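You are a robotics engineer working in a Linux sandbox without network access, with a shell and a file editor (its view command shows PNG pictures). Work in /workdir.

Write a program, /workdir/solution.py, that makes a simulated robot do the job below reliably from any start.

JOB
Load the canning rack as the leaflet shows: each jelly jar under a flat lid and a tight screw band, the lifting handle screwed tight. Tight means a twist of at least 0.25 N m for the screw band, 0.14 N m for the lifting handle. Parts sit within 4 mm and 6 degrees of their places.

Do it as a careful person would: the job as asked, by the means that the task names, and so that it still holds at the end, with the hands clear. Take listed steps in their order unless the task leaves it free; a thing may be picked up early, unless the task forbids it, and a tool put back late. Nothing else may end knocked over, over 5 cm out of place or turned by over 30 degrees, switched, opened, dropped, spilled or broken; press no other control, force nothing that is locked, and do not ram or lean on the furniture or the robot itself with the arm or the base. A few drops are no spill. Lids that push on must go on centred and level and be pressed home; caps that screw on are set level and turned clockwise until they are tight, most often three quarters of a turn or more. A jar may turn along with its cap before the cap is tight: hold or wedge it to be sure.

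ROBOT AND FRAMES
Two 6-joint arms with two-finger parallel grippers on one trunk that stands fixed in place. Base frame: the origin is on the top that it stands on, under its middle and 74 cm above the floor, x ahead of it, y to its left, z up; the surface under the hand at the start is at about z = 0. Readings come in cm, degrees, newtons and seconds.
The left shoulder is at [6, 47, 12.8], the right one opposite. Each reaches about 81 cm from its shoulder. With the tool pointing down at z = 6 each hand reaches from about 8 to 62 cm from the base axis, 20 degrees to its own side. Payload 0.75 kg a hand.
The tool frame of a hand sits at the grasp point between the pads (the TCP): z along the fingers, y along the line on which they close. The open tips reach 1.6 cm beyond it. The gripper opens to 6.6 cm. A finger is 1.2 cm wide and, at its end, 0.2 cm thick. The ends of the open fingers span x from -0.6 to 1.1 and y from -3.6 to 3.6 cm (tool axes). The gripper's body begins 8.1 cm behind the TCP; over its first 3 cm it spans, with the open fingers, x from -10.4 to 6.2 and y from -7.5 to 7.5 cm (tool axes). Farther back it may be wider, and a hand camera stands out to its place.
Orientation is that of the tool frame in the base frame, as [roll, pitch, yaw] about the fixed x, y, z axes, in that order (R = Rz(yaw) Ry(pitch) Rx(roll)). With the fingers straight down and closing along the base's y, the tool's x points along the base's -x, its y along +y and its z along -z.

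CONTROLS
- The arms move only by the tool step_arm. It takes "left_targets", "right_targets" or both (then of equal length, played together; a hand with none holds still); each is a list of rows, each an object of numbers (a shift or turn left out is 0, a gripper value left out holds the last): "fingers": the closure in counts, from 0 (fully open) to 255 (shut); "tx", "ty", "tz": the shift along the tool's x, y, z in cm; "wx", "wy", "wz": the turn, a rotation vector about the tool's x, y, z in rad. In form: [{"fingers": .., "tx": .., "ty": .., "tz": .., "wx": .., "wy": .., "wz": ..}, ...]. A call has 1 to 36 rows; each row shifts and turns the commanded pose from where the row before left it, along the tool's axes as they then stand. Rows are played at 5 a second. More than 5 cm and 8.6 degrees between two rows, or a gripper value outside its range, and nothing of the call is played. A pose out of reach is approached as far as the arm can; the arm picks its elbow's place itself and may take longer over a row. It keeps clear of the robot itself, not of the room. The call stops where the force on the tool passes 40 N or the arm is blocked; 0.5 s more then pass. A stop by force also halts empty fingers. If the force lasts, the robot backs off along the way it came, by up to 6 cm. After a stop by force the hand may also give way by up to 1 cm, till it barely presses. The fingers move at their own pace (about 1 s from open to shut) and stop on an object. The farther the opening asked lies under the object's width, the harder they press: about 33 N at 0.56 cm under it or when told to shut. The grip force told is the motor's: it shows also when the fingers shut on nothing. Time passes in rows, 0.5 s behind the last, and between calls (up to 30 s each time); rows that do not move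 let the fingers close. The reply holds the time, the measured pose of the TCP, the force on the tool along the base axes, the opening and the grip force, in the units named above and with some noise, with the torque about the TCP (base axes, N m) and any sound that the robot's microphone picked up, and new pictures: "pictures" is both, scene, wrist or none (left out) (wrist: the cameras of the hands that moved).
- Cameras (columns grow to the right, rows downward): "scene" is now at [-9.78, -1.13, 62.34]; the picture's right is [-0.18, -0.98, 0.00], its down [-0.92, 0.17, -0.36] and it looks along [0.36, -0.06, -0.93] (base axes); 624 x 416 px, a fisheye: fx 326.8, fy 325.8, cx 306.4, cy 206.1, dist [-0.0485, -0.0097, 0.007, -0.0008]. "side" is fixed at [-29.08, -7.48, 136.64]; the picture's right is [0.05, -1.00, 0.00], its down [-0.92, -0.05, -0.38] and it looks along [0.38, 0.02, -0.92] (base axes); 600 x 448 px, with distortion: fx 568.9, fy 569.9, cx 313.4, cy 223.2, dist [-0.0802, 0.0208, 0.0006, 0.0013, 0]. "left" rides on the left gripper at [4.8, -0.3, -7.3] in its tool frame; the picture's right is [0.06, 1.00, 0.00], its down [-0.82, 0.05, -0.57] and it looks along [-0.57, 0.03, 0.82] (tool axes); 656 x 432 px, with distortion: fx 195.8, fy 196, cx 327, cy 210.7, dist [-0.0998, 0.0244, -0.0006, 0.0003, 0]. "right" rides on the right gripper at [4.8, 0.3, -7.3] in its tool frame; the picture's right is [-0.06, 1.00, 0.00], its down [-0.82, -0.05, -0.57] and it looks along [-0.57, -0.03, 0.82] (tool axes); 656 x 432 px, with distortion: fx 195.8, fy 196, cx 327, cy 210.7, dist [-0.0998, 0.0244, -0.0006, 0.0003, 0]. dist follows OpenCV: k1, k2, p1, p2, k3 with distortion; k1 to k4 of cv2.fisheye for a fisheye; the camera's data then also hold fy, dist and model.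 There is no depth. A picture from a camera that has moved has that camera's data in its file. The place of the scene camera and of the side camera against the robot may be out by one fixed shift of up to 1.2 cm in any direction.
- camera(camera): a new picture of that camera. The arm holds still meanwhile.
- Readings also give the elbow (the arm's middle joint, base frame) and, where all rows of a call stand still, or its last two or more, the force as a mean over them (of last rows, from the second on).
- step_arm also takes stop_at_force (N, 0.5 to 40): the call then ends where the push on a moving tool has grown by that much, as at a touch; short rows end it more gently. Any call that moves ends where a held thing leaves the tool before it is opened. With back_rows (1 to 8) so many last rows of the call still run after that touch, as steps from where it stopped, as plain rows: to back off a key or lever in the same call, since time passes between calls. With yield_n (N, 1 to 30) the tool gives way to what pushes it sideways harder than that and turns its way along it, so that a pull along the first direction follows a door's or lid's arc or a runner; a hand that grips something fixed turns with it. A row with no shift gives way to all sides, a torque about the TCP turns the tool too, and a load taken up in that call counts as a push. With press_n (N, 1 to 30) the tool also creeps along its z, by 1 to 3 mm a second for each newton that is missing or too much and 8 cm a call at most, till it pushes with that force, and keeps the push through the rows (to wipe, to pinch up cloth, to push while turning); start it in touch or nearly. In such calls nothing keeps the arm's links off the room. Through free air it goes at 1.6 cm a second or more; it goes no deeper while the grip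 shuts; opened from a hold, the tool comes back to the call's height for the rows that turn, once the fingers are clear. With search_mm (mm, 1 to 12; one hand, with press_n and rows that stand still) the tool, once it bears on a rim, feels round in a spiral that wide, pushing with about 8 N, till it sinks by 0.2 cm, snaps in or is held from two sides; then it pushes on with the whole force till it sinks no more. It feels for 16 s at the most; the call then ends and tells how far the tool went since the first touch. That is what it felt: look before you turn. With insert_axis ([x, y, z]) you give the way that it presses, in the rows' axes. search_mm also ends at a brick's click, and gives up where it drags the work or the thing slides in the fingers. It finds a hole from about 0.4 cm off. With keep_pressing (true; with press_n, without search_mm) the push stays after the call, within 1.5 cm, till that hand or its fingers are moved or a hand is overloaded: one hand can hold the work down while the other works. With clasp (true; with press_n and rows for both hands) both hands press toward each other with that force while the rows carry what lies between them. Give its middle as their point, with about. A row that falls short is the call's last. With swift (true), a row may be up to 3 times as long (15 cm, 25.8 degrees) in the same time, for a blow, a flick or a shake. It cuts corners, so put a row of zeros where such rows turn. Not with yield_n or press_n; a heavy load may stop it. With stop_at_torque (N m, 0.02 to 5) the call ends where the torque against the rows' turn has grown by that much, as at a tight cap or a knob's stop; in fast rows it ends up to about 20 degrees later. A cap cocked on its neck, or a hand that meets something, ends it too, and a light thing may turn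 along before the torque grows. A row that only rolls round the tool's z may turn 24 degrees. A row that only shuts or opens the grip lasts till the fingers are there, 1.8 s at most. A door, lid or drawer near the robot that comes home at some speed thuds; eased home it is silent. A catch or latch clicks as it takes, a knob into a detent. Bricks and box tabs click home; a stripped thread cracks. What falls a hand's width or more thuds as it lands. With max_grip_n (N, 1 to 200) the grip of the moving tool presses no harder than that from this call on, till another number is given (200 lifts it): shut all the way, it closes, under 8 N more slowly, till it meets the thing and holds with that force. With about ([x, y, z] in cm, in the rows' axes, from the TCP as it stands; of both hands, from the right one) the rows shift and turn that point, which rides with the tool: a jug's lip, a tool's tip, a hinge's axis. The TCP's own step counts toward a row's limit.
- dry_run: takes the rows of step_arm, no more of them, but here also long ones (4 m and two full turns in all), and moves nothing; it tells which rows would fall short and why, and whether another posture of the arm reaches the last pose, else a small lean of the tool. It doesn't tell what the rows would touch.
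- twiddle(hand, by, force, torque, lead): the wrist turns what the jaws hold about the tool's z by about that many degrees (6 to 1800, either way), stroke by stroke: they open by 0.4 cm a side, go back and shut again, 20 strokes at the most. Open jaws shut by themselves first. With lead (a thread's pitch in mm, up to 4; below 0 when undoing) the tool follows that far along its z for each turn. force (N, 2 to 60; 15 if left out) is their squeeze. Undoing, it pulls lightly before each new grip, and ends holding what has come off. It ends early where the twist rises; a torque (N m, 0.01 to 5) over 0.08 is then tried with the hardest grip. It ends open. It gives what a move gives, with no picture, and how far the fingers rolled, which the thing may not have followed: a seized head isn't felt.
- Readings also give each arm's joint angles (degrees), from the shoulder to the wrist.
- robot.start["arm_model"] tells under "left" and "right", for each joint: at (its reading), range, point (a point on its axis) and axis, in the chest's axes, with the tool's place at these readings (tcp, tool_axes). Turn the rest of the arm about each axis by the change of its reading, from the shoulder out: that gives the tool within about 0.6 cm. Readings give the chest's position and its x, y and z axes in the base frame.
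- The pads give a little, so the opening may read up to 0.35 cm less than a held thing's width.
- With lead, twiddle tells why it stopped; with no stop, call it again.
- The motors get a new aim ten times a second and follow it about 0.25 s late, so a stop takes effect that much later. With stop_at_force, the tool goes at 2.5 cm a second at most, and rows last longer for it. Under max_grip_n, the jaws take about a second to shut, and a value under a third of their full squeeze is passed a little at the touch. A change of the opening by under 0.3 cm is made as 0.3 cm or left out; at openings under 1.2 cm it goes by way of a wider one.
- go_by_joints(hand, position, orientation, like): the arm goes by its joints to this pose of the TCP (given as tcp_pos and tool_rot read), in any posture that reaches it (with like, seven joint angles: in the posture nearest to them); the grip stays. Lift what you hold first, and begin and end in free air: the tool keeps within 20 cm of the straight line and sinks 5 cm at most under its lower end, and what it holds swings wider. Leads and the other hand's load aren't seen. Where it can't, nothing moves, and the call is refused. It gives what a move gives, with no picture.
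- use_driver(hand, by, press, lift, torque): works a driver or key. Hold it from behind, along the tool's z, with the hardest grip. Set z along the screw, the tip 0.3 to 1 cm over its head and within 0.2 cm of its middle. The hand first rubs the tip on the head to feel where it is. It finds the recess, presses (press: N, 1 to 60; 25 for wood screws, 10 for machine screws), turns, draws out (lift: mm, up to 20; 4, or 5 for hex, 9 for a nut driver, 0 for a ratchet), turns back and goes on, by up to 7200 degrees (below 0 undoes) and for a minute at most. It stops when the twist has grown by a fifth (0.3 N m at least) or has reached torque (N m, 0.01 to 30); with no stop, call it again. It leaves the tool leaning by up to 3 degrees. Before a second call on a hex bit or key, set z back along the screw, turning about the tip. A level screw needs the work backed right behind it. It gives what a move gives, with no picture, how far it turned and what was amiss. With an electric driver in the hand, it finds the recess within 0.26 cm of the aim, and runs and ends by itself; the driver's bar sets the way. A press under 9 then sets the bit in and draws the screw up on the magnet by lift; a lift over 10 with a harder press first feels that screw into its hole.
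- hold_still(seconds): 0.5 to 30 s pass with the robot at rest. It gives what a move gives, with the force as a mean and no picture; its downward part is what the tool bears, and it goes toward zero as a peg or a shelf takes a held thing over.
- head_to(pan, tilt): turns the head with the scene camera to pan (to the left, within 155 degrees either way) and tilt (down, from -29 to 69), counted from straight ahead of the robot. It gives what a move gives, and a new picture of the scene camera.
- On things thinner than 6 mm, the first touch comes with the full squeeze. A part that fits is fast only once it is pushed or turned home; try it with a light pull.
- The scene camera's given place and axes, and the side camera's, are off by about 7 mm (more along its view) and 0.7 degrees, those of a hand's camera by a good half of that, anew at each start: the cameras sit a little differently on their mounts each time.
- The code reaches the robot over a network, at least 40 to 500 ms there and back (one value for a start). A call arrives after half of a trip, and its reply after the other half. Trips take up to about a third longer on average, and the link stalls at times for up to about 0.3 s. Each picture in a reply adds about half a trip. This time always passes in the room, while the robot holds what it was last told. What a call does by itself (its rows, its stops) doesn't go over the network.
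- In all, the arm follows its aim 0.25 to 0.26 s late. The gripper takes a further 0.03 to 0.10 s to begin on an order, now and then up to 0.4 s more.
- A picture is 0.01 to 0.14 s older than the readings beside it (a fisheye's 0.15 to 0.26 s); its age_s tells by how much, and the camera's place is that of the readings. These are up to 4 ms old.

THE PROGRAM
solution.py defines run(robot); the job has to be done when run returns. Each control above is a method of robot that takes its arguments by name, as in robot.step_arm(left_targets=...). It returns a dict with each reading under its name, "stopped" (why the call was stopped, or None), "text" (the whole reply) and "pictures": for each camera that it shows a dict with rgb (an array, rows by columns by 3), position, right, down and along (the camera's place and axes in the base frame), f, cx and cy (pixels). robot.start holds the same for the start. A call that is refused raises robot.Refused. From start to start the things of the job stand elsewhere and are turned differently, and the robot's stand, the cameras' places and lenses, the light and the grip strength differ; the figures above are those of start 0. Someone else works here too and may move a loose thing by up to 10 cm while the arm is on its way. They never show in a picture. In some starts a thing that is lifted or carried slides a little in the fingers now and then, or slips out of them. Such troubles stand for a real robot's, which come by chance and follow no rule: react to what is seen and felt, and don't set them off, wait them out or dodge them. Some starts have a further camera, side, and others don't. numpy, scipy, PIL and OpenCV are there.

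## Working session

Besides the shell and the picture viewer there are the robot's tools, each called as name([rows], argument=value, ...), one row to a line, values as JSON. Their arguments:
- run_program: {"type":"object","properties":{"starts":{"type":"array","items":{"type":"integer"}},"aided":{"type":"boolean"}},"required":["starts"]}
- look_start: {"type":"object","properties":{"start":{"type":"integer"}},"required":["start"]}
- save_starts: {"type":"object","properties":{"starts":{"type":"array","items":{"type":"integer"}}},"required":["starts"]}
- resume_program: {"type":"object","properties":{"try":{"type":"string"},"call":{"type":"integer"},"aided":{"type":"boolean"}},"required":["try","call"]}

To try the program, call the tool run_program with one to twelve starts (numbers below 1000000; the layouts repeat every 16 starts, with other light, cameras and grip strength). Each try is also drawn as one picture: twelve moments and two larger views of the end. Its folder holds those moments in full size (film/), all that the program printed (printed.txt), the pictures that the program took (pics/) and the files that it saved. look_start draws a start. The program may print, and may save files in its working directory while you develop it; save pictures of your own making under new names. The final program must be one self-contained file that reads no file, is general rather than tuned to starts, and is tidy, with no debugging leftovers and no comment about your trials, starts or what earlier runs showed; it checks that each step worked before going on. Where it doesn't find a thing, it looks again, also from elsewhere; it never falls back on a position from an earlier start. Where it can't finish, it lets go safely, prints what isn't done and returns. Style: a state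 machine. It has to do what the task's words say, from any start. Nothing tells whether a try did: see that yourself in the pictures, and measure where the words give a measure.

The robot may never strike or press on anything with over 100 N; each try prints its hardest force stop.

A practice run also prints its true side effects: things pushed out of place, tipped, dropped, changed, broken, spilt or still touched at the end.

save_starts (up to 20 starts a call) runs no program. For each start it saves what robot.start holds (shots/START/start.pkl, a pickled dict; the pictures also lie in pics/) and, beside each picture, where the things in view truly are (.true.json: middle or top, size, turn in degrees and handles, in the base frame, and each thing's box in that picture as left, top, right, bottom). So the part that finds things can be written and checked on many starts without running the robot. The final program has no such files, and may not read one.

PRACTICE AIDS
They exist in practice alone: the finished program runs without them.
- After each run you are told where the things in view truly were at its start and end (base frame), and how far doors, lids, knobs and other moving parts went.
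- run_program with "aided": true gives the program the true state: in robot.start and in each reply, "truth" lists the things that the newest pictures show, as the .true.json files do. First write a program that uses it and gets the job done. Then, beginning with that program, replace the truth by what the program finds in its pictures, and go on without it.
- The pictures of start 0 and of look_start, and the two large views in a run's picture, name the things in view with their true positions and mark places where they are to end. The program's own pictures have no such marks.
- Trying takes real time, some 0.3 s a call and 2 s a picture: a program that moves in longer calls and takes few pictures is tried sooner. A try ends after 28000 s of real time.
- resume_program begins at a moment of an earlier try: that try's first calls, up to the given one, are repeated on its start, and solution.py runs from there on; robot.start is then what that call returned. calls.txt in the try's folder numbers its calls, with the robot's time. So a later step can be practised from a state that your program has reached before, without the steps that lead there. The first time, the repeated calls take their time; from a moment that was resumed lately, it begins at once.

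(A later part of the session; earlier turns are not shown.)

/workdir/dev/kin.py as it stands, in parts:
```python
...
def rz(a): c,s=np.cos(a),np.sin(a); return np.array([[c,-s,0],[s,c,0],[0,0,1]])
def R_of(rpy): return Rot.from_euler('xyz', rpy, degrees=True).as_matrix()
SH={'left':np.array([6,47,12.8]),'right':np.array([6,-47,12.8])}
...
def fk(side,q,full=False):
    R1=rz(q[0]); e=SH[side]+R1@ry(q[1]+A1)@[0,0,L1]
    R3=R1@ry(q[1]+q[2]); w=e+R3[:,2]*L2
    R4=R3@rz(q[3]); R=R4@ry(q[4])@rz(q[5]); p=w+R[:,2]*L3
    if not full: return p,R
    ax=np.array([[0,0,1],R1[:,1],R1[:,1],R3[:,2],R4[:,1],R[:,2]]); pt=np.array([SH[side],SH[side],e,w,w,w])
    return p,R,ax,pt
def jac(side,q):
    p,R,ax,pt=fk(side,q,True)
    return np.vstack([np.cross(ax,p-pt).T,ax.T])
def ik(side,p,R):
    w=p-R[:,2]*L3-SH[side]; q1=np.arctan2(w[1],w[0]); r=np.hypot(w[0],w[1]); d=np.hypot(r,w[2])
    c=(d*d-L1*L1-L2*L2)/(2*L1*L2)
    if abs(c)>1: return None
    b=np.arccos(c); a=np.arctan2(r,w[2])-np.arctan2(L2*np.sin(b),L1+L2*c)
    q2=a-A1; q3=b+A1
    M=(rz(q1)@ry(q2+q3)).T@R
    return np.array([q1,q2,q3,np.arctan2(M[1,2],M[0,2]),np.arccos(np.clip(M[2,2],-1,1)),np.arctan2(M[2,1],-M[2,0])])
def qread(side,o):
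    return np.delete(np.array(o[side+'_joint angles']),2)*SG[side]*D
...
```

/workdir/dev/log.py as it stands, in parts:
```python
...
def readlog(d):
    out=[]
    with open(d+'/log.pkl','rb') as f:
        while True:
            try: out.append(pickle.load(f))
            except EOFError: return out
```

```bash
cd /workdir; cat > dev/vis0.py <<'E'
import cv2, numpy as np
from scipy import ndimage as ndi
from scipy.spatial import cKDTree
from scipy.optimize import least_squares
from kin import *
class Cam:
    def __init__(s,pic):
        s.rgb=pic['rgb']; s.K=np.array([[pic['f'],0,pic['cx']],[0,pic.get('fy',pic['f']),pic['cy']],[0,0,1.]])
        s.dist=np.array(pic['dist'],float); s.fish=pic['model']=='fisheye'
        s.p=np.array(pic['position'],float); M=np.array([pic['right'],pic['down'],pic['along']],float).T
        u,_,vt=np.linalg.svd(M); s.R=u@vt
    def pix(s,c):
        c=np.asarray(c,float); z=np.maximum(c[...,2],1e-3); x=c[...,0]/z; y=c[...,1]/z; k=s.dist
        r2=x*x+y*y
        if s.fish:
            r=np.sqrt(r2)+1e-12; t=np.arctan(r); t2=t*t; g=t*(1+t2*(k[0]+t2*(k[1]+t2*(k[2]+t2*k[3]))))/r; u=x*g; v=y*g
        else:
            g=1+r2*(k[0]+r2*(k[1]+r2*k[4])); u=x*g+2*k[2]*x*y+k[3]*(r2+2*x*x); v=y*g+k[2]*(r2+2*y*y)+2*k[3]*x*y
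        return np.stack([s.K[0,0]*u+s.K[0,2],s.K[1,1]*v+s.K[1,2]],-1)
    def proj(s,P): return s.pix((np.asarray(P,float)-s.p)@s.R)
    def rays(s,uv):
        uv=np.asarray(uv,float).reshape(-1,1,2)
        if s.fish: n=cv2.fisheye.undistortPoints(uv,s.K,s.dist)
        else: n=cv2.undistortPointsIter(uv,s.K,s.dist,None,None,(3,50,1e-9))
        return np.c_[n.reshape(-1,2),np.ones(len(uv))]
    def plane(s,uv,z):
        d=s.rays(uv)@s.R.T; return s.p+d*((z-s.p[2])/d[:,2])[:,None]
    def top(s,c,half,res,z,img=None):
        g=np.arange(-half,half+res/2,res); X,Y=np.meshgrid(c[0]+g,c[1]+g,indexing='ij')
        uv=s.proj(np.stack([X,Y,np.full_like(X,z)],-1)).astype(np.float32)
        return cv2.remap(s.rgb if img is None else img,uv[...,0],uv[...,1],cv2.INTER_LINEAR),g
def dots(cam,c,z):
    res=0.06
    im,g=cam.top(c,12.5,res,z,cam.rgb.astype(np.float32).mean(2))
    a=cv2.GaussianBlur(im,(0,0),0.1/res)
    ring=np.array([ndi.shift(a,(0.45/res*np.cos(t),0.45/res*np.sin(t)),order=1) for t in np.arange(12)*np.pi/6])
    lo=ring.min(0); mean=ring.mean(0)
    resp=cv2.GaussianBlur(im,(0,0),0.3/res)-cv2.GaussianBlur(im,(0,0),0.13/res)
    pk=(resp==ndi.maximum_filter(resp,9))&(lo-a>0.55*(mean-a))&(mean-a>0.12*mean)&(mean>40)
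    pk[:2]=pk[-2:]=False; pk[:,:2]=pk[:,-2:]=False
    i,j=np.nonzero(pk)
    di=0.5*(resp[i-1,j]-resp[i+1,j])/(resp[i-1,j]-2*resp[i,j]+resp[i+1,j]); dj=0.5*(resp[i,j-1]-resp[i,j+1])/(resp[i,j-1]-2*resp[i,j]+resp[i,j+1])
    return np.c_[c[0]+g[0]+(i+di)*res,c[1]+g[0]+(j+dj)*res]
def lattice(P,pitch):
    T=cKDTree(P); pr=np.array(list(T.query_pairs(pitch*1.2)))
    v=P[pr[:,1]]-P[pr[:,0]]; v=v[np.linalg.norm(v,axis=1)>pitch*0.8]
    a=np.angle(np.exp(4j*np.arctan2(v[:,1],v[:,0])).sum())/4
    best=None
    cnt=np.array([len(x) for x in T.query_ball_point(P,pitch*1.7)])
    for seed in np.argsort(-cnt)[:5]:
        g=(P-P[seed])@rz(a)[:2,:2]/pitch; d=np.linalg.norm(g,axis=1)
        for rad in (1.7,2.5,3.5,5,7,10,14,25,25):
            n=np.round(g); ok=(d<rad)&(np.linalg.norm(g-n,axis=1)<0.25)
            if ok.sum()<4: break
            if ok.sum()>=14 and rad>3:
                H,_=cv2.findHomography(P[ok],n[ok])
                if H is None: break
                g=cv2.perspectiveTransform(P[None],H)[0]
            else:
                A=np.c_[P,np.ones(len(P))]; g=A@np.linalg.lstsq(A[ok],n[ok],rcond=None)[0]
        n=np.round(g); ok=np.linalg.norm(g-n,axis=1)<0.12
        if best is None or ok.sum()>best[0].sum(): best=(ok,n)
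    return best[0],best[1],a
def rackpose(cam,c,z=0.3,pitch=1.2):
    """camera pose in the rack's frame"""
    P=dots(cam,c,z); ok,n,a=lattice(P,pitch); P=P[ok]; n=n[ok]
    uv=cam.proj(np.c_[P,np.full(len(P),z)])
    o0=np.floor(np.median(n-(P-c[:2])@rz(a)[:2,:2]/pitch,axis=0))+0.5
    sc=[]
    for i in range(-3,4):
        for j in range(-3,4):
            o=o0+[i,j]; m=n-o; r=np.linalg.norm(m,axis=1)
            sc.append(((r>7.9).sum()+(r<1).sum()+0.01*np.hypot(i,j),i,j))
    sc.sort(); m=n-o0-sc[0][1:]
    X=np.c_[m*pitch,np.full(len(m),z)]
    R0=rz(a).T@cam.R; p0=rz(a).T@(cam.p-[c[0],c[1],0])
    f=lambda x:(cam.pix((X-p0-x[:3])@(Rot.from_rotvec(x[3:]).as_matrix()@R0))-uv).ravel()
    r=least_squares(f,np.zeros(6),loss='soft_l1',f_scale=0.2)
    return p0+r.x[:3],Rot.from_rotvec(r.x[3:]).as_matrix()@R0,a,m,uv,np.sqrt(np.mean(r.fun**2)),sc[:2]
E
cat > dev/an2.py <<'E'
import sys,pickle; sys.path.insert(0,'dev')
from vis0 import *; from log import *
np.set_printoptions(precision=2,suppress=True,linewidth=200)
out=[]
for d in sys.argv[1:]:
    L=readlog(d); rack=[t for t in L[0][2]['truth'] if t['name']=='canning rack'][0]; c=np.array(rack['centre'])
    prev={}
    for n,k,o in L:
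        if n=='step_arm': last=o; lk=k
        if n=='cmd':
            s=k['side']; q=qread(s,last)
            if k['tag']=='cal':
                cam=Cam(last['pictures'][s])
                try: p,R,a,m,uv,rms,sc=rackpose(cam,c)
                except Exception as e: print('fail',e); prev[s]=q; continue
                W=rz((rack['yaw']+45)%90*D-45*D); pw=W@p+[c[0],c[1],0]; Rw=W@R
                if d==sys.argv[1]: print(s,len(m),'%.2f'%rms,[round(x[0],2) for x in sc],'dp',pw-cam.p,'dR',Rot.from_matrix(Rw@cam.R.T).as_rotvec()/D,'q',np.round(q/D))
                out.append(dict(run=d,side=s,p=p,R=R,m=m,uv=uv,o=last,cmd=k,prev=prev[s],rack=rack,sc=sc))
            prev[s]=q
pickle.dump(out,open('dev/cal1.pkl','wb'))
E
python3 dev/an2.py runs/004_start0 runs/004_start7 runs/004_start14
```

```text
left 101 0.14 [np.float64(0.0), np.float64(6.01)] dp [0.5  0.44 0.07] dR [-1.32  0.99 -3.34] q [-50.  57.  21. -33. 113. -65.]
left 121 0.28 [np.float64(0.0), np.float64(8.01)] dp [ 0.61  0.14 -0.35] dR [ 0.74  1.98 -2.43] q [ -66.   19.   83.   -5.   76. -130.]
left 123 0.15 [np.float64(0.01), np.float64(9.01)] dp [-0.01  0.51 -0.33] dR [ 1.02  1.35 -2.43] q [-69.  26.  66.   5.  87. -10.]
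left 118 0.21 [np.float64(0.0), np.float64(6.01)] dp [ 0.8   0.27 -0.46] dR [ 0.77  1.27 -2.52] q [ -65.   22.   76.  -10.   63. -154.]
left 123 0.22 [np.float64(0.01), np.float64(4.02)] dp [ 0.15  0.11 -0.31] dR [ 1.6   1.87 -2.29] q [-64.  28.  63.   9.  87. -68.]
left 107 0.17 [np.float64(0.01), np.float64(7.01)] dp [ 0.25  0.63 -0.25] dR [ 0.53  2.2  -2.5 ] q [-70.  30.  61.   4.  99.  22.]
left 128 0.22 [np.float64(0.01), np.float64(8.0)] dp [ 0.27  0.03 -0.29] dR [ 1.2   2.13 -2.59] q [-65.  35.  53.   3.  98. -84.]
left 87 0.15 [np.float64(0.01), np.float64(5.01)] dp [-0.1   0.53 -0.38] dR [ 1.17  1.07 -1.92] q [-61.  19.  85.   8.  66.  -3.]
left 93 0.25 [np.float64(0.01), np.float64(5.01)] dp [-0.09  0.44 -0.38] dR [ 1.4   0.96 -1.8 ] q [-63.  17.  90.   8.  61. -21.]
left 132 0.23 [np.float64(0.0), np.float64(5.01)] dp [ 0.68  0.19 -0.39] dR [ 0.74  1.99 -2.53] q [ -66.   19.   79.   -5.   78. -145.]
left 105 0.19 [np.float64(0.0), np.float64(6.01)] dp [ 0.7   0.13 -0.11] dR [-0.59  0.92 -2.41] q [ -54.   15.   97.  -31.   60. -105.]
left 117 0.26 [np.float64(0.0), np.float64(4.01)] dp [ 0.64  0.05 -0.45] dR [ 1.26  2.86 -2.45] q [ -70.   41.   47.    4.  104. -136.]
left 101 0.24 [np.float64(0.0), np.float64(5.01)] dp [ 0.48  0.07 -0.43] dR [ 1.86  2.06 -2.2 ] q [ -73.   33.   62.    7.   86. -113.]
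left 112 0.18 [np.float64(0.01), np.float64(4.02)] dp [ 0.23  0.53 -0.14] dR [ 0.1   2.4  -2.63] q [-62.  43.  42.   2. 110.  16.]
left 111 0.24 [np.float64(0.0), np.float64(6.01)] dp [ 0.68  0.14 -0.26] dR [ 0.    1.55 -2.54] q [ -59.   24.   80.  -18.   71. -127.]
left 118 0.28 [np.float64(0.0), np.float64(5.01)] dp [ 0.39  0.06 -0.39] dR [ 1.7   2.08 -2.07] q [ -68.   24.   74.    9.   82. -109.]
left 108 0.15 [np.float64(0.0), np.float64(5.01)] dp [0.53 0.11 0.05] dR [-0.79  1.72 -2.87] q [-57.  38.  56. -24.  98. -74.]
left 122 0.20 [np.float64(0.01), np.float64(8.01)] dp [ 0.11  0.64 -0.28] dR [ 0.2   1.25 -2.52] q [-65.  31.  64.  -5.  82.  13.]
left 106 0.08 [np.float64(0.0), np.float64(6.01)] dp [ 0.71  0.22 -0.31] dR [ 0.1   0.99 -2.6 ] q [ -54.   19.   84.  -20.   63. -141.]
left 125 0.23 [np.float64(0.0), np.float64(8.01)] dp [ 0.47  0.12 -0.23] dR [ 0.88  1.26 -2.48] q [ -63.   28.   71.   -9.   70. -100.]
left 100 0.10 [np.float64(0.0), np.float64(4.01)] dp [0.41 0.18 0.09] dR [-0.87  1.53 -2.87] q [-53.  40.  53. -22.  97. -56.]
left 124 0.16 [np.float64(0.01), np.float64(8.01)] dp [ 0.72  0.19 -0.49] dR [ 1.19  1.99 -2.69] q [ -64.   38.   48.    2.   87. -157.]
right 114 0.10 [np.float64(0.0), np.float64(5.01)] dp [ 0.39  0.14 -0.48] dR [ 0.59  0.41 -2.9 ] q [ 59.  39.  44.   6.  99. 122.]
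right 133 0.16 [np.float64(0.0), np.float64(7.01)] dp [-0.26  0.57 -0.52] dR [-0.33  0.2  -2.73] q [ 62.  47.  33.  13. 115.  42.]
right 117 0.21 [np.float64(0.0), np.float64(6.01)] dp [ 0.58  0.2  -0.45] dR [ 0.11  1.8  -2.94] q [53. 15. 98. 36. 54. 96.]
right 115 0.28 [np.float64(0.0), np.float64(5.01)] dp [ 0.21  0.55 -0.57] dR [-0.06  0.37 -3.06] q [57. 27. 73.  8. 92. 80.]
right 116 0.23 [np.float64(0.0), np.float64(7.01)] dp [-0.73  0.02 -0.52] dR [ 0.18  0.31 -3.01] q [ 58.  27.  70.   6.  87. -42.]
right 114 0.20 [np.float64(0.0), np.float64(7.01)] dp [ 0.27  0.47 -0.57] dR [-0.44  0.69 -2.84] q [ 57.  42.  47.  22. 103.  85.]
right 94 0.18 [np.float64(0.0), np.float64(4.01)] dp [ 0.47  0.11 -0.46] dR [ 0.75  0.39 -3.06] q [ 65.  25.  74.  -4.  84. 140.]
right 130 0.24 [np.float64(0.0), np.float64(6.01)] dp [-0.66  0.28 -0.63] dR [ 0.03 -0.52 -2.77] q [ 65.  39.  54.  -1. 109.  -7.]
right 114 0.14 [np.float64(0.0), np.float64(7.01)] dp [ 0.56 -0.08 -0.46] dR [ 0.64  1.68 -2.93] q [ 53.  17.  93.  28.  49. 124.]
right 126 0.21 [np.float64(0.0), np.float64(8.01)] dp [ 0.43 -0.09 -0.46] dR [ 0.8   0.11 -2.73] q [ 67.  49.  28.  -6. 108. 158.]
right 103 0.18 [np.float64(0.0), np.float64(6.01)] dp [ 0.4   0.1  -0.51] dR [ 0.31  0.59 -3.03] q [ 59.  40.  55.  12.  86. 126.]
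right 109 0.20 [np.float64(0.0), np.float64(4.01)] dp [ 0.41 -0.11 -0.53] dR [ 0.46  0.12 -2.88] q [ 63.  40.  43.   2. 105. 154.]
right 91 0.21 [np.float64(0.0), np.float64(3.01)] dp [ 0.33 -0.3  -0.51] dR [ 0.6   0.   -2.92] q [ 63.  39.  49.  -1. 101. 175.]
right 90 0.18 [np.float64(0.0), np.float64(3.01)] dp [ 0.34 -0.27 -0.5 ] dR [ 0.61  0.01 -2.92] q [ 63.  39.  50.  -1. 101. 175.]
right 54 0.34 [np.float64(0.0), np.float64(1.01)] dp [ 0.36  0.12 -0.51] dR [ 0.89 -0.64 -2.66] q [ 70.  34.  61. -18. 103. 146.]
right 77 0.19 [np.float64(0.0), np.float64(4.01)] dp [ 0.4  -0.1  -0.47] dR [ 0.85 -0.06 -2.93] q [ 62.  33.  61.  -6.  93. 154.]
right 95 0.29 [np.float64(0.0), np.float64(4.01)] dp [-0.42  0.54 -0.81] dR [ 1.25 -0.27 -2.77] q [ 70.  22.  77. -22.  90.  41.]
right 79 0.23 [np.float64(0.0), np.float64(4.01)] dp [ 0.35 -0.28 -0.45] dR [ 0.9  -0.   -2.95] q [ 62.  30.  63.  -6.  94. 171.]
right 94 0.22 [np.float64(0.0), np.float64(5.01)] dp [-0.14  0.51 -0.81] dR [ 0.17 -0.65 -2.59] q [ 68.  52.  28.  -3. 126.  59.]
right 117 0.25 [np.float64(0.0), np.float64(4.01)] dp [ 0.36  0.35 -0.57] dR [ 0.08  0.17 -3.  ] q [ 64.  20.  72.   4. 101. 115.]
right 104 0.27 [np.float64(0.0), np.float64(3.01)] dp [ 0.44 -0.23 -0.38] dR [ 1.17  0.52 -2.88] q [ 69.  18.  77. -11.  85. 175.]
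right 122 0.21 [np.float64(0.0), np.float64(7.01)] dp [-0.38  0.51 -0.67] dR [ 0.34 -0.14 -2.8 ] q [ 68.  37.  47.  -0. 109.  39.]
```

```bash
cd /workdir; cat > dev/an3.py <<'E'
import sys,pickle; sys.path.insert(0,'dev')
from vis0 import *
np.set_printoptions(precision=3,suppress=True,linewidth=200)
data=pickle.load(open('dev/cal1.pkl','rb'))
groups={}
for d in data: groups.setdefault((d['run'],d['side']),[]).append(d)
for (run,s),g in groups.items():
    cam=Cam(g[0]['o']['pictures'][s])
    obj=[np.c_[d['m']*1.2,np.zeros(len(d['m']))].astype(np.float32) for d in g]; img=[d['uv'].astype(np.float32) for d in g]
    r,K,dist,rv,tv=cv2.calibrateCamera(obj,img,(656,432),cam.K.copy(),cam.dist.copy(),flags=cv2.CALIB_USE_INTRINSIC_GUESS|cv2.CALIB_FIX_K3)
    print(run,s,round(r/1.414,3),K[0,0].round(2),K[1,1].round(2),K[:2,2],dist.ravel())
    M=[]
    for d in g:
        c=Cam(d['o']['pictures'][s]); p=np.array(d['o'][s+'_tcp_pos']); R=R_of(d['o'][s+'_tool_rot'])
        M.append(np.r_[R.T@(c.p-p),Rot.from_matrix(R.T@c.R).as_rotvec()/D])
    print('  mount',np.mean(M,0),np.std(M,0))
    E=[np.r_[fk(s,qread(s,d['o']))[0]-d['o'][s+'_tcp_pos']] for d in g]
    print('  fk err',np.mean(E,0),np.std(E,0))
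E
python3 dev/an3.py
```

```text
runs/004_start0 left 0.202 196.03 196.14 [326.747 210.211] [-0.101  0.025 -0.001  0.001  0.   ]
  mount [  4.747  -0.294  -7.355 -28.083 -26.388  83.646] [0.029 0.049 0.018 0.073 0.066 0.034]
  fk err [ 0.01  -0.037 -0.04 ] [0.028 0.021 0.029]
runs/004_start0 right 0.21 195.65 195.75 [326.108 209.953] [-0.1    0.024 -0.001  0.     0.   ]
  mount [  4.734   0.322  -7.359 -26.818 -28.525  90.206] [0.039 0.082 0.023 0.07  0.069 0.043]
  fk err [ 0.016  0.039 -0.026] [0.031 0.02  0.02 ]
runs/004_start7 left 0.187 195.83 196.02 [326.849 210.51 ] [-0.099  0.024 -0.     0.001  0.   ]
  mount [  4.782  -0.259  -7.35  -28.098 -26.436  83.56 ] [0.034 0.032 0.017 0.042 0.034 0.025]
  fk err [ 0.019 -0.036 -0.022] [0.029 0.019 0.028]
runs/004_start7 right 0.202 195.35 195.44 [326.247 209.528] [-0.1    0.024 -0.001  0.     0.   ]
  mount [  4.812   0.305  -7.349 -26.883 -28.494  90.168] [0.05  0.032 0.024 0.047 0.045 0.033]
  fk err [ 0.024  0.039 -0.025] [0.024 0.023 0.027]
runs/004_start14 left 0.196 195.1 195.43 [326.774 209.471] [-0.1    0.024 -0.     0.001  0.   ]
  mount [  4.759  -0.304  -7.349 -28.075 -26.425  83.602] [0.031 0.046 0.014 0.042 0.036 0.03 ]
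  fk err [ 0.002 -0.041 -0.035] [0.031 0.022 0.035]
runs/004_start14 right 0.196 195.34 195.55 [326.023 209.601] [-0.099  0.024 -0.001 -0.     0.   ]
  mount [  4.725   0.29   -7.338 -26.863 -28.525  90.165] [0.049 0.06  0.029 0.034 0.034 0.031]
  fk err [ 0.015  0.032 -0.04 ] [0.023 0.025 0.027]
```

```bash
cd /workdir; cat > dev/an4.py <<'E'
import sys,pickle; sys.path.insert(0,'dev')
from vis0 import *
np.set_printoptions(precision=2,suppress=True,linewidth=200)
data=pickle.load(open('dev/cal1.pkl','rb'))
res={}; allr=[]
for d in data:
    cam=Cam(d['o']['pictures'][d['side']])
    ray=cam.rays(d['uv'])@d['R'].T; P=d['p']+ray*((0.3-d['p'][2])/ray[:,2])[:,None]
    e=P[:,:2]-d['m']*1.2
    X=np.c_[d['m']*1.2,np.full(len(e),.3)]
    allr+=list(np.linalg.norm(cam.pix((X-d['p'])@d['R'])-d['uv'],axis=1))
    for m,x in zip(d['m'],e): res.setdefault(tuple(m),[]).append(x)
print(np.percentile(allr,[25,50,75,90,95,99]))
for ax in (0,1):
    print('axis',ax,'(0.01 mm units)')
    for i in np.arange(-7.5,8):
        print(' '.join('%4d'%(np.median(np.array(res[(i,j)])[:,ax])*1000) if len(res.get((i,j),[]))>8 else '   .' for j in np.arange(-7.5,8)))
E
python3 dev/an4.py
```

```text
[0.04 0.07 0.12 0.29 0.7  1.32]
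axis 0 (0.01 mm units)
   .    .    .    .    .    .    3    1    1    0    .    .    .    .    .    .
   .    .    .    .    .  -35    1    1    1    0  -49    .    .    .    .    .
   .    .    .  -13   -4  -16  -53    1    0  -71  -19  -14   -7    .    .    .
   .    .   -2    1    0    2   23    0    0    .    2    1    0    2    .    .
   .    .    0    0    0    1   -7    2    2  -16    0    1    0    0    .    .
   .   22    0    0    0    2    .    0    1    .    0    0    0   11    .    .
   0    0    . -136 -102    .  -13    1    0   -2    .  -95 -126    .   -7    1
  -1    0   -4  -10  -17  -10    1    .    .    1   -5   -7  -10  -10    2    1
   0    0   -1    5   10    0    0    .    .    0    0   13    6    0    1    2
   0    0  -86    .    .    .    0    0   -1    2    .    .    .  -67    3    2
   .  -26  -10   -3    0   -5    .    0    0    .  -11    0    0  -11  -27    .
   .    .    0    0    0    0    9    0    0    7    1    1    1    1    .    .
   .    .    0    0    0   -1  -25    1    0  -28    0    0    1    4    .    .
   .    .    .    0   -2   11   52    1    1   42   12    0    4    .    .    .
   .    .    .    .    .   70    0    0    0    1    .    .    .    .    .    .
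   .    .    .    .    .    .   -1    0    0    0    .    .    .    .    .    .
axis 1 (0.01 mm units)
   .    .    .    .    .    .    0    1    2    2    .    .    .    .    .    .
   .    .    .    .    .   18    0    0    0    1  -22    .    .    .    .    .
   .    .    .   -1    0    5   77    0    0 -101  -22   -3    3    .    .    .
   .    .   -4    0    0   -1  -96    0    0    .    2    0    0   -2    .    .
   .    .    1    0    0    0  -67    0   -2   85    0    0   -1   -1    .    .
   .  -51    2    0    0    0    .    0    0    .    0   -1   -1    7    .    .
   1    0    .   36  -13    .  -16    1    0    1    .   18  -34    .  -12    0
   1    2    3    1   -1   -6    1    .    .   -2    3    0   -1   -6    0    0
   2    1    0    1    0    0    0    .    .    0   -1   -1    0   -1    0   -1
   2    0  -50    .    .    .    0    0   -1    3    .    .    .   40    0    0
   .  -37   -3    1    2    3    .    0   -3    .   -3    0    0    6   44    .
   .    .    5    2    0    0  -66    3   -3   72    1    0    0   -1    .    .
   .    .    3    2    1   -2 -117    0    0   87    2    0    0    0    .    .
   .    .    .    0    2    9   75    2   -2  -86    0    1    2    .    .    .
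   .    .    .    .    .   48    0    0   -2   -4    .    .    .    .    .    .
   .    .    .    .    .    .    1    0    0   -1    .    .    .    .    .    .
```

```bash
cd /workdir; sed -i "s/r=least_squares(f,np.zeros(6),loss='soft_l1',f_scale=0.2)/r=least_squares(f,np.zeros(6),loss='soft_l1',f_scale=0.2); r=least_squares(f,r.x,loss='cauchy',f_scale=0.1)/" dev/vis0.py; python3 dev/an2.py runs/004_start0 runs/004_start7 runs/004_start14 >/dev/null; cat > dev/an5.py <<'E'
import sys,pickle; sys.path.insert(0,'dev')
from vis0 import *
np.set_printoptions(precision=2,suppress=True,linewidth=200)
data=pickle.load(open('dev/cal1.pkl','rb'))
groups={}
for d in data: groups.setdefault((d['run'],d['side']),[]).append(d)
def mount(s):
    sg=1 if s=='left' else -1
    return np.array([4.77,-0.3*sg,-7.35]), Rot.from_rotvec(np.array([-28.08,-26.42,83.6] if sg>0 else [-26.86,-28.51,90.17])*D).as_matrix()
def grav(s,q):
    p,R,ax,pt=fk(s,q,True)
    com=[(SH[s]+pt[2])/2,(pt[2]+pt[3])/2,pt[3]+R[:,2]*9]; m=[0.8,0.8,0.9]
    t=np.zeros(6)
    for c,mm,first in zip(com,m,(2,4,6)):
        for j in range(first): t[j]+=ax[j]@np.cross((c-pt[j])/100,[0,0,-9.81*mm])
    return t
for mode in sys.argv[1:]:
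  print('MODE',mode)
  for (run,s),g in groups.items():
    mp,mR=mount(s)
    Q=[]
    for d in g:
        c=Cam(d['o']['pictures'][s])
        if 'C' in mode: R=c.R@mR.T; q=ik(s,c.p-R@mp,R)
        elif 'J' in mode: q=qread(s,d['o'])
        else: q=ik(s,np.array(d['o'][s+'_tcp_pos']),R_of(d['o'][s+'_tool_rot']))
        Q.append(q)
    G=[grav(s,q) for q in Q]; S=[np.tanh((q-d['prev'])/D/1.0) for q,d in zip(Q,g)]
    Ecmd=[ik(s,d['cmd']['p'],d['cmd']['R']) for d in g]
    rack=g[0]['rack']; W0=(rack['yaw']+45)%90*D-45*D
    def f(x,show=False):
        r=[]
        for d,q,t,sg in zip(g,Q,G,S):
            dq=x[:6]*D+x[6:12]*D*t*('g' in mode)+x[12:18]*D*sg*('b' in mode)+x[28:34]*D*np.sin(q)*('s' in mode)+x[34:40]*D*np.cos(q)*('s' in mode)
            p,R=fk(s,q+dq); cp=p+R@(mp+x[18:21]); cR=R@Rot.from_rotvec(x[21:24]*D).as_matrix()@mR
            W=rz(W0+x[26]*D); pw=W@(d['p']*(1+x[27]/100))+[rack['centre'][0]+x[24],rack['centre'][1]+x[25],0]
            e=np.r_[(pw-cp)*10,Rot.from_matrix(W@d['R']@cR.T).as_rotvec()/D*3]
            r.append(e)
        if show: return np.array(r)
        pri=np.r_[x[:6]/3,x[6:12]/2,x[12:18]/1,x[18:21]/.4,x[21:24]/.5,x[24:26]/.03,x[26]/.3,x[27]/1,x[28:]/1]*0.3
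        return np.r_[np.ravel(r),pri]
    r=least_squares(f,np.zeros(40)); x=r.x; e=f(x,True)
    print(run[-8:],s,'mm',e[:,:3].std(0),'deg',e[:,3:].std(0)/3)
    print('   off',x[:6],'g',x[6:12],'b',x[12:18]);print('   mnt',x[18:24],'rack',x[24:28], x[28:] if 's' in mode else '')
E
python3 dev/an5.py gbT gbC gC
```

```text
MODE gbT
4_start0 left mm [0.33 0.37 0.22] deg [0.08 0.05 0.09]
   off [ 1.07  0.45 -0.13 -1.5   0.91  3.23] g [ 0.   -0.    0.08 -0.19 -0.25 -0.  ] b [-0.01 -0.    0.03 -0.    0.04 -0.03]
   mnt [ 0.24 -0.48 -0.19 -0.43 -0.27  0.15] rack [ 0.01 -0.02  0.37  0.59] 
4_start0 right mm [0.41 0.27 0.3 ] deg [0.09 0.1  0.08]
   off [-0.13  0.15  1.08  0.72 -0.73  2.84] g [-0.   -0.01 -0.21  0.06  0.2   0.  ] b [-0.   -0.02 -0.01 -0.01  0.   -0.01]
   mnt [-0.02  0.33  0.1   0.03  0.12  0.04] rack [ 0.07  0.14 -0.02  0.83] 
4_start7 left mm [0.57 0.67 0.3 ] deg [0.11 0.14 0.12]
   off [-0.48 -1.25  1.57 -1.81 -3.91  3.76] g [-0.    0.06 -0.09  0.74 -0.27 -0.  ] b [ 0.06 -0.02 -0.01  0.05  0.01 -0.05]
   mnt [ 0.38  0.27  0.6  -0.19 -0.21  0.07] rack [ 0.2  -0.37 -1.36  1.42] 
4_start7 right mm [0.31 0.28 0.21] deg [0.08 0.09 0.08]
   off [ 1.35  1.02  0.4  -3.4  -0.67  3.59] g [-0.   -0.03 -0.15  0.01  0.08  0.  ] b [-0.    0.02  0.05  0.01  0.03 -0.02]
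   mnt [ 0.34 -0.14 -0.59 -0.08 -0.19  0.12] rack [0.01 0.02 0.23 0.59] 
_start14 left mm [0.41 0.47 0.27] deg [0.09 0.1  0.12]
   off [-0.88 -1.24  1.87 -0.01 -2.88 -4.01] g [ 0.    0.07 -0.23  0.89  0.29 -0.  ] b [ 0.04 -0.01 -0.01  0.03  0.01 -0.  ]
   mnt [ 0.21  0.04  0.59 -0.23  0.15 -0.12] rack [ 0.12 -0.2  -1.25  1.23] 
_start14 right mm [0.65 2.27 0.6 ] deg [0.32 0.14 0.09]
   off [-2.05  1.46 -2.27  3.43  2.22 -0.73] g [-0.   -0.1   0.39 -0.7   1.17  0.  ] b [ 0.03  0.2   0.25  0.08  0.11 -0.06]
   mnt [ 0.48  0.16 -0.25 -0.31  0.03 -0.04] rack [ 0.1   0.2  -0.62  0.94] 
MODE gbC
4_start0 left mm [0.33 0.41 0.24] deg [0.08 0.05 0.11]
   off [ 1.    0.33 -0.39 -1.44  0.84  3.23] g [-0.    0.01  0.17 -0.17 -0.28  0.  ] b [-0.    0.    0.04 -0.    0.04 -0.04]
   mnt [ 0.25 -0.49 -0.22 -0.44 -0.26  0.15] rack [ 0.01 -0.04  0.25  0.73] 
4_start0 right mm [0.42 0.28 0.31] deg [0.09 0.09 0.1 ]
   off [-0.    0.19  1.47  0.64 -0.81  2.8 ] g [ 0.   -0.01 -0.3   0.16  0.07  0.  ] b [ 0.01 -0.02 -0.01  0.01 -0.01 -0.01]
   mnt [-0.02  0.35  0.06  0.04  0.13  0.03] rack [0.08 0.16 0.11 0.88] 
4_start7 left mm [0.55 0.66 0.31] deg [0.1  0.14 0.13]
   off [-0.47 -1.01  1.58 -1.81 -3.94  3.77] g [ 0.    0.04 -0.1   0.66 -0.16  0.  ] b [ 0.06 -0.01 -0.01  0.04  0.   -0.06]
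   mnt [ 0.38  0.26  0.55 -0.19 -0.18  0.07] rack [ 0.19 -0.35 -1.32  1.5 ] 
4_start7 right mm [0.27 0.28 0.25] deg [0.08 0.07 0.08]
   off [ 1.31  0.97  1.01 -3.4  -0.69  3.55] g [-0.   -0.03 -0.29  0.02  0.14  0.  ] b [ 0.    0.01  0.03  0.01  0.01 -0.02]
   mnt [ 0.33 -0.12 -0.61 -0.07 -0.18  0.12] rack [0.03 0.06 0.24 0.6 ] 
_start14 left mm [0.47 0.51 0.24] deg [0.09 0.09 0.12]
   off [-0.92 -1.36  2.21  0.01 -2.91 -4.02] g [-0.    0.07 -0.3   0.87  0.31 -0.  ] b [ 0.04 -0.02 -0.01  0.02  0.   -0.01]
   mnt [ 0.21  0.03  0.57 -0.25  0.16 -0.12] rack [ 0.13 -0.22 -1.29  1.4 ] 
_start14 right mm [0.66 2.28 0.61] deg [0.31 0.14 0.09]
   off [-1.95  1.54 -2.33  3.41  2.21 -0.76] g [-0.   -0.11  0.4  -0.68  1.16 -0.  ] b [ 0.04  0.19  0.24  0.07  0.09 -0.05]
   mnt [ 0.48  0.19 -0.28 -0.31  0.05 -0.04] rack [ 0.09  0.18 -0.51  1.02] 
MODE gC
4_start0 left mm [0.33 0.44 0.26] deg [0.07 0.05 0.12]
   off [ 0.99  0.43 -0.46 -1.43  0.83  3.22] g [-0.   -0.01  0.19 -0.14 -0.33  0.  ] b [ 0. -0. -0.  0. -0.  0.]
   mnt [ 0.24 -0.49 -0.21 -0.43 -0.25  0.15] rack [ 0.01 -0.04  0.25  0.67] 
4_start0 right mm [0.41 0.28 0.32] deg [0.09 0.09 0.1 ]
   off [-0.    0.28  1.29  0.65 -0.81  2.79] g [ 0.   -0.02 -0.26  0.14  0.07  0.  ] b [-0. -0. -0.  0.  0. -0.]
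   mnt [-0.02  0.35  0.06  0.04  0.13  0.03] rack [0.08 0.16 0.11 0.84] 
4_start7 left mm [0.57 0.66 0.29] deg [0.1  0.14 0.11]
   off [-0.48 -0.72  0.98 -1.82 -4.02  3.77] g [-0.    0.03  0.03  0.52 -0.44 -0.  ] b [ 0.  0.  0. -0. -0.  0.]
   mnt [ 0.36  0.26  0.52 -0.19 -0.19  0.07] rack [ 0.21 -0.4  -1.32  1.13] 
4_start7 right mm [0.28 0.27 0.26] deg [0.08 0.07 0.09]
   off [ 1.31  1.03  0.87 -3.4  -0.72  3.54] g [-0.   -0.04 -0.25  0.    0.1  -0.  ] b [-0.  0. -0.  0.  0. -0.]
   mnt [ 0.33 -0.12 -0.62 -0.07 -0.19  0.12] rack [0.03 0.06 0.24 0.57] 
_start14 left mm [0.46 0.53 0.22] deg [0.09 0.1  0.11]
   off [-0.92 -1.08  1.45 -0.   -2.99 -4.  ] g [-0.    0.06 -0.11  0.8   0.06 -0.  ] b [ 0. -0.  0. -0.  0.  0.]
   mnt [ 0.19  0.03  0.55 -0.25  0.15 -0.12] rack [ 0.15 -0.26 -1.3   1.04] 
_start14 right mm [0.5  2.52 0.5 ] deg [0.3  0.1  0.08]
   off [-1.92  1.38 -1.43  3.4   2.06 -0.72] g [-0.   -0.09  0.19 -0.74  1.15  0.  ] b [ 0.  0. -0. -0.  0. -0.]
   mnt [ 0.43  0.18 -0.3  -0.29  0.03 -0.04] rack [ 0.09  0.18 -0.55  0.81] 
```

```bash
cd /workdir; cat >> dev/an5.py <<'E'
    if 'v' in mode and (run.endswith('14') or run.endswith('7') and s=='left'):
        for d,q,t,sg,ee in zip(g,Q,G,S,e):
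            J=jac(s,q); dq=np.linalg.solve(J,np.r_[ee[:3]/10,ee[3:]/3*D])/D
            print(np.round(q/D).astype(int),t[1:5],np.round(sg).astype(int),ee[:3],ee[3:]/3,len(d['m']),round(d['sc'][1][0]))
E
python3 dev/an5.py Cv
```

```text
MODE Cv
4_start0 left mm [0.34 0.44 0.29] deg [0.08 0.05 0.11]
   off [ 1.    0.33  0.28 -1.44  0.86  3.23] g [-0.  0. -0.  0. -0.  0.] b [-0. -0.  0. -0.  0. -0.]
   mnt [ 0.25 -0.5  -0.19 -0.43 -0.25  0.15] rack [ 0.01 -0.02  0.25  0.72] 
4_start0 right mm [0.44 0.26 0.35] deg [0.09 0.09 0.1 ]
   off [-0.    0.13  0.33  0.64 -0.82  2.78] g [ 0.  0.  0. -0. -0.  0.] b [ 0. -0. -0.  0.  0.  0.]
   mnt [-0.02  0.35  0.05  0.05  0.13  0.03] rack [0.08 0.17 0.12 0.88] 
4_start7 left mm [0.56 0.68 0.32] deg [0.08 0.11 0.11]
   off [-0.49 -0.39  0.96 -1.78 -4.02  3.75] g [-0. -0.  0.  0.  0.  0.] b [ 0. -0. -0.  0. -0.  0.]
   mnt [ 0.36  0.26  0.49 -0.18 -0.19  0.07] rack [ 0.23 -0.44 -1.3   1.05] 
[-50  54  26 -32 110 -63] [ 9.35  3.61  0.39 -0.1 ] [ 1  1 -1 -1  1 -1] [0.21 2.51 0.17] [-0.23 -0.47 -0.22] 98 6
[ -65   19   84   -5   76 -130] [6.92 3.76 0.06 0.03] [-1 -1  1  1 -1 -1] [-0.01  0.33  0.2 ] [-0.09 -0.01 -0.01] 111 7
[-69  26  66   6  87 -10] [ 7.63  3.84 -0.08  0.02] [-1  1 -1  1  1  1] [-1.31  0.39 -0.27] [-0.12 -0.11  0.08] 115 6
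[ -65   22   77   -9   63 -154] [7.52 4.02 0.11 0.24] [ 1 -1  1 -1 -1 -1] [-0.38 -0.29  0.34] [-0.03  0.03 -0.07] 115 5
[-64  28  63  10  87 -69] [ 7.83  3.86 -0.13  0.03] [ 0  1 -1  1  1  1] [-0.21 -0.65  0.28] [-0.02  0.01  0.12] 116 4
[-70  30  62   4  99  22] [ 7.81  3.68 -0.05 -0.14] [-1  1 -1 -1  1  1] [-0.78  0.43 -0.26] [ 0.01 -0.02  0.09] 111 8
[-65  34  55   3  98 -84] [ 8.22  3.73 -0.04 -0.09] [ 1  1 -1 -1 -1 -1] [-0.43 -0.1  -0.22] [ 0.   -0.09  0.11] 126 9
[-61  19  86   8  66  -3] [ 6.98  3.85 -0.1   0.13] [ 1 -1  1  1 -1  1] [-0.01 -0.21  0.27] [-0.03 -0.01  0.07] 92 5
[-63  17  90   9  61 -21] [ 6.81  3.83 -0.1   0.16] [-1 -1  1  1 -1 -1] [ 0.23 -0.57  0.19] [-0.03 -0.03  0.05] 94 5
[ -66   18   80   -4   78 -145] [6.96 3.83 0.06 0.05] [-1  1 -1 -1  1 -1] [-0.1   0.68  0.37] [-0.15 -0.02 -0.01] 119 8
[ -54   15   97  -31   60 -105] [6.47 3.69 0.33 0.06] [ 1 -1  1 -1 -1  1] [0.77 0.64 0.09] [-0.18  0.1  -0.22] 105 5
[ -70   41   47    4  105 -136] [ 8.64  3.65 -0.05 -0.17] [-1  1 -1  1  1 -1] [-0.72  0.28 -0.38] [-0.01 -0.11  0.1 ] 110 5
[ -73   33   62    7   86 -113] [ 8.19  3.78 -0.1  -0.03] [-1 -1  1  1 -1  1] [-0.83 -0.74 -0.44] [ 0.01 -0.12  0.13] 92 5
[-62  43  44   3 110  17] [ 8.7   3.6  -0.04 -0.22] [ 1  1 -1 -1  1  1] [-0.43  0.73 -0.29] [ 0.08 -0.06  0.13] 107 4
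[ -59   24   81  -17   70 -127] [7.39 3.78 0.21 0.06] [ 1 -1  1 -1 -1 -1] [ 0.66  0.08 -0.09] [-0.09  0.03 -0.09] 115 6
[ -68   24   74    9   82 -109] [ 7.45  3.79 -0.13  0.  ] [-1  0 -1  1  1  1] [-0.02 -0.64 -0.1 ] [-0.06 -0.06  0.13] 118 7
[-57  37  56 -24  98 -74] [ 8.41  3.67  0.32 -0.14] [ 1  1 -1 -1  1  1] [ 0.74  0.67 -0.6 ] [ 0.07  0.05 -0.13] 119 5
[-65  31  65  -5  82  13] [8.07 3.84 0.07 0.03] [-1 -1  1  1 -1  1] [-0.41  0.06 -0.27] [-0.04  0.02 -0.06] 121 5
[ -54   18   84  -19   63 -141] [7.08 3.95 0.23 0.19] [ 1 -1  1 -1 -1 -1] [0.41 0.37 0.37] [-0.12  0.01 -0.14] 112 5
[ -63   28   71   -8   71 -100] [7.95 3.92 0.11 0.14] [-1  1 -1  1  1  1] [-0.37 -0.27 -0.55] [-0.07 -0.02 -0.02] 109 5
[-53  40  53 -22  97 -56] [ 8.58  3.69  0.29 -0.13] [ 1  1 -1 -1  1  1] [ 0.91  0.62 -0.65] [ 0.02  0.07 -0.12] 107 4
[ -64   38   48    2   87 -157] [ 8.67  3.91 -0.03  0.09] [-1 -1 -1  1 -1 -1] [-0.23  0.11 -0.24] [-0.02 -0.06  0.11] 118 5
4_start7 right mm [0.31 0.24 0.36] deg [0.09 0.07 0.08]
   off [ 1.31  0.62  0.01 -3.4  -0.72  3.56] g [ 0. -0. -0. -0. -0. -0.] b [-0.  0.  0. -0.  0. -0.]
   mnt [ 0.34 -0.12 -0.62 -0.06 -0.19  0.12] rack [0.02 0.04 0.22 0.77] 
_start14 left mm [0.42 0.53 0.4 ] deg [0.07 0.04 0.14]
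   off [-0.93 -0.42  0.86  0.04 -3.03 -3.99] g [-0.  0.  0. -0.  0. -0.] b [ 0.  0. -0. -0.  0. -0.]
   mnt [ 0.18  0.03  0.48 -0.22  0.15 -0.12] rack [ 0.18 -0.32 -1.31  0.9 ] 
[ -64   18   83   -5   77 -128] [6.86 3.79 0.06 0.04] [-1  1 -1 -1 -1 -1] [-0.1   0.36  0.43] [-0.12  0.02 -0.04] 123 8
[-67  27  65   5  87  -8] [ 7.72  3.84 -0.08  0.02] [-1  1 -1  1  1  1] [-0.85  0.43  0.08] [-0.16 -0.03  0.11] 121 8
[ -63   23   76  -10   63 -152] [7.57 4.02 0.12 0.23] [ 1 -1  1 -1 -1 -1] [-0.38 -0.11  0.27] [-0.02 -0.03 -0.09] 115 6
[-63  29  62  10  87 -67] [ 7.93  3.85 -0.13  0.03] [ 0  1 -1  1  1  1] [ 0.04 -0.45  0.4 ] [-0.01 -0.    0.14] 118 4
[-68  30  60   4  99  24] [ 7.88  3.68 -0.06 -0.14] [-1  1 -1 -1  1  1] [-0.37  0.31  0.02] [-0.12  0.08  0.1 ] 108 7
[-64  35  52   3  99 -82] [ 8.33  3.74 -0.05 -0.09] [ 1  1 -1 -1 -1 -1] [-0.27 -0.06 -0.17] [ 0.01 -0.04  0.11] 129 8
[-59  19  84   7  66   0] [ 7.08  3.85 -0.09  0.13] [ 1 -1  1  1 -1  1] [ 0.07 -0.24  0.3 ] [ 0.   -0.03  0.1 ] 95 4
[-61  18  89   8  61 -19] [ 6.91  3.83 -0.09  0.16] [-1 -1  1  0 -1 -1] [ 0.11 -0.57  0.13] [-0.   -0.03  0.08] 99 5
[ -64   19   78   -5   79 -143] [7.06 3.83 0.06 0.04] [-1  1 -1 -1  1 -1] [-0.07  0.32  0.69] [-0.16 -0.04 -0.04] 131 9
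[ -52   16   95  -31   62 -104] [6.62 3.69 0.33 0.05] [ 1 -1  1 -1 -1  1] [ 0.32  0.3  -0.3 ] [-0.18  0.03 -0.3 ] 113 6
[ -68   42   46    4  105 -134] [ 8.7   3.65 -0.06 -0.17] [-1  1 -1  1  1 -1] [-0.41 -0.35 -0.14] [0.   0.03 0.11] 114 6
[ -71   34   62    7   86 -111] [ 8.24  3.78 -0.09 -0.03] [-1 -1  1  1 -1  1] [-0.69 -0.86  0.17] [ 0.02 -0.01  0.16] 103 6
[-61  45  40   3 112  18] [ 8.82  3.59 -0.04 -0.22] [ 1  1 -1 -1  1  1] [-0.37  0.31 -0.61] [0.02 0.03 0.16] 115 5
[ -57   25   79  -17   72 -125] [7.52 3.77 0.22 0.04] [ 1 -1  1 -1 -1 -1] [ 0.41  0.04 -0.22] [-0.04 -0.04 -0.16] 111 6
[ -66   25   73    9   82 -107] [ 7.53  3.79 -0.13  0.  ] [-1  0 -1  1  1  1] [ 0.14 -0.45  0.29] [-0.03  0.    0.16] 119 7
[-55  39  53 -24 100 -73] [ 8.53  3.66  0.32 -0.15] [ 1  1 -1 -1  1  1] [ 0.64  0.9  -0.79] [-0.03 -0.01 -0.22] 116 6
[-63  32  63  -5  83  15] [8.15 3.84 0.07 0.03] [-1 -1  1  1 -1  1] [-0.25  0.23 -0.26] [-0.15  0.03 -0.05] 122 7
[ -52   20   82  -20   64 -139] [7.19 3.95 0.23 0.18] [ 1 -1  1 -1 -1 -1] [0.01 0.55 0.11] [-0.03 -0.11 -0.19] 114 5
[-61  29  69  -8  71 -98] [8.02 3.92 0.11 0.14] [-1  1 -1  1  1  1] [-0.18 -0.18 -0.26] [-0.02  0.01 -0.04] 118 7
[-52  42  50 -22  99 -55] [ 8.71  3.68  0.29 -0.14] [ 1  1 -1 -1  1  1] [ 1.02  1.23 -0.91] [-0.02  0.01 -0.18] 108 5
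[ -62   39   46    2   88 -155] [ 8.77  3.9  -0.02  0.09] [-1 -1 -1  1 -1 -1] [-0.25  0.24 -0.45] [ 0.07 -0.03  0.1 ] 124 7
[-58  45  33  -5 107   3] [ 8.91  3.68  0.06 -0.06] [ 1  1 -1 -1  1  1] [-0.41  1.27 -0.38] [ 0.01 -0.04  0.05] 118 4
_start14 right mm [0.54 2.69 0.64] deg [0.19 0.18 0.1 ]
   off [-1.93  0.25 -0.31  3.45  1.88 -0.45] g [-0. -0. -0.  0.  0. -0.] b [-0.  0.  0. -0. -0. -0.]
   mnt [ 0.48  0.19 -0.36 -0.3  -0.01 -0.03] rack [ 0.04  0.1  -0.81  1.73] 
[52 16 94 36 56 95] [ 6.69  3.84 -0.36  0.12] [-1  1  0  1 -1  1] [-0.02  0.29 -1.19] [0.18 0.38 0.31] 116 6
[56 30 68  8 94 79] [ 7.76  3.64 -0.11 -0.15] [ 1  1 -1 -1  1 -1] [ 0.34 -0.49 -0.81] [-0.01  0.15  0.12] 113 5
[ 57  30  66   6  89 -43] [ 7.88  3.74 -0.08 -0.07] [ 1  0 -1 -1 -1 -1] [-0.45 -0.07 -0.82] [0.1  0.3  0.09] 107 7
[ 56  47  37  22 107  86] [ 9.02  3.64 -0.28 -0.15] [-1  1 -1  1  1  1] [-0.28  0.66 -0.25] [-0.07  0.12  0.18] 103 8
[ 63  27  70  -4  86 138] [ 7.68  3.74  0.05 -0.05] [ 1 -1  1 -1 -1  1] [ 0.58 -1.15 -0.38] [ 0.03  0.08 -0.02] 88 3
[ 64  42  49  -1 111  -8] [ 8.56  3.54  0.02 -0.29] [ 0  1 -1  1  1 -1] [-1.21 -0.1  -0.3 ] [-0.01  0.02  0.01] 125 8
[ 52  19  89  28  51 123] [ 7.15  3.94 -0.27  0.23] [-1 -1  1  1 -1  1] [ 0.4   0.06 -1.34] [0.28 0.36 0.24] 106 6
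[ 57  40  50  12  89 126] [ 8.78  3.83 -0.17  0.01] [ 1  1 -1 -1  1  1] [ 0.04  0.07 -0.36] [0.14 0.06 0.13] 99 4
[ 62  44  36   3 108 153] [ 8.82  3.65 -0.03 -0.11] [ 1  1 -1 -1  1  1] [-0.12 -0.91  0.52] [ 0.04 -0.05  0.03] 98 3
[ 62  42  43  -1 104 175] [ 8.76  3.69  0.01 -0.12] [ 0 -1  1 -1 -1  1] [ 0.01 -0.71  0.9 ] [0.07 0.05 0.09] 82 4
[ 62  42  43  -1 103 175] [ 8.76  3.69  0.01 -0.12] [0 0 0 0 0 0] [ 0.03 -0.69  0.29] [ 0.   -0.01  0.01] 81 4
[ 69  37  56 -18 104 145] [ 8.27  3.58  0.24 -0.23] [ 1 -1  1 -1  1 -1] [ 0.41 -1.09  0.12] [-0.02 -0.21 -0.05] 46 0
[ 61  35  57  -7  94 154] [ 8.31  3.74  0.1  -0.09] [-1 -1  1  1 -1  1] [ 0.64 -1.3  -0.16] [ 0.13 -0.01 -0.01] 76 3
[ 68  23  74 -22  91  40] [ 7.28  3.7   0.3  -0.11] [ 1 -1  1 -1 -1 -1] [-0.09 -1.26 -0.79] [ 0.3  -0.26 -0.13] 85 3
[ 61  32  59  -6  95 171] [ 8.09  3.74  0.08 -0.08] [-1  1 -1  1  1  1] [ 0.16 -1.61  0.23] [ 0.1  -0.09  0.01] 73 2
[ 65  53  25  -2 125  76] [ 9.09  3.43  0.02 -0.3 ] [ 1  1 -1  1  1 -1] [-0.39 -0.19  0.26] [ 0.05 -0.13 -0.01] 101 5
[ 68  24  70 -12  88 175] [ 7.45  3.78  0.17 -0.03] [ 1 -1  1 -1 -1  1] [ 1.07 -2.05  0.4 ] [0.09 0.22 0.04] 84 2
[ 67  46  34  -2 116  39] [ 8.84  3.55  0.02 -0.21] [-1  1 -1  1  1 -1] [-1.07 -0.13  0.34] [ 0.17 -0.06 -0.  ] 110 5
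[ 67  25  68 -14 104 105] [ 7.34  3.59  0.19 -0.22] [ 0 -1  1 -1 -1  1] [ 0.66 -1.8   0.5 ] [-0.01 -0.15 -0.09] 69 2
[ 69  30  64  -6 108 175] [ 7.66  3.53  0.08 -0.29] [ 1  1 -1  1  1  1] [-0.63 11.84 -0.38] [-0.7  -0.04  0.07] 10 0
[ 76  57  19 -23 118 115] [ 9.34  3.51  0.26 -0.15] [ 1  1 -1 -1  1 -1] [-0.48  0.31  1.05] [ 0.25 -0.24 -0.06] 115 8
[ 69  29  59  -4  88 135] [7.98 3.87 0.06 0.04] [-1 -1  1  1 -1  1] [-0.   -0.69  0.68] [ 0.09  0.02 -0.01] 126 8
```

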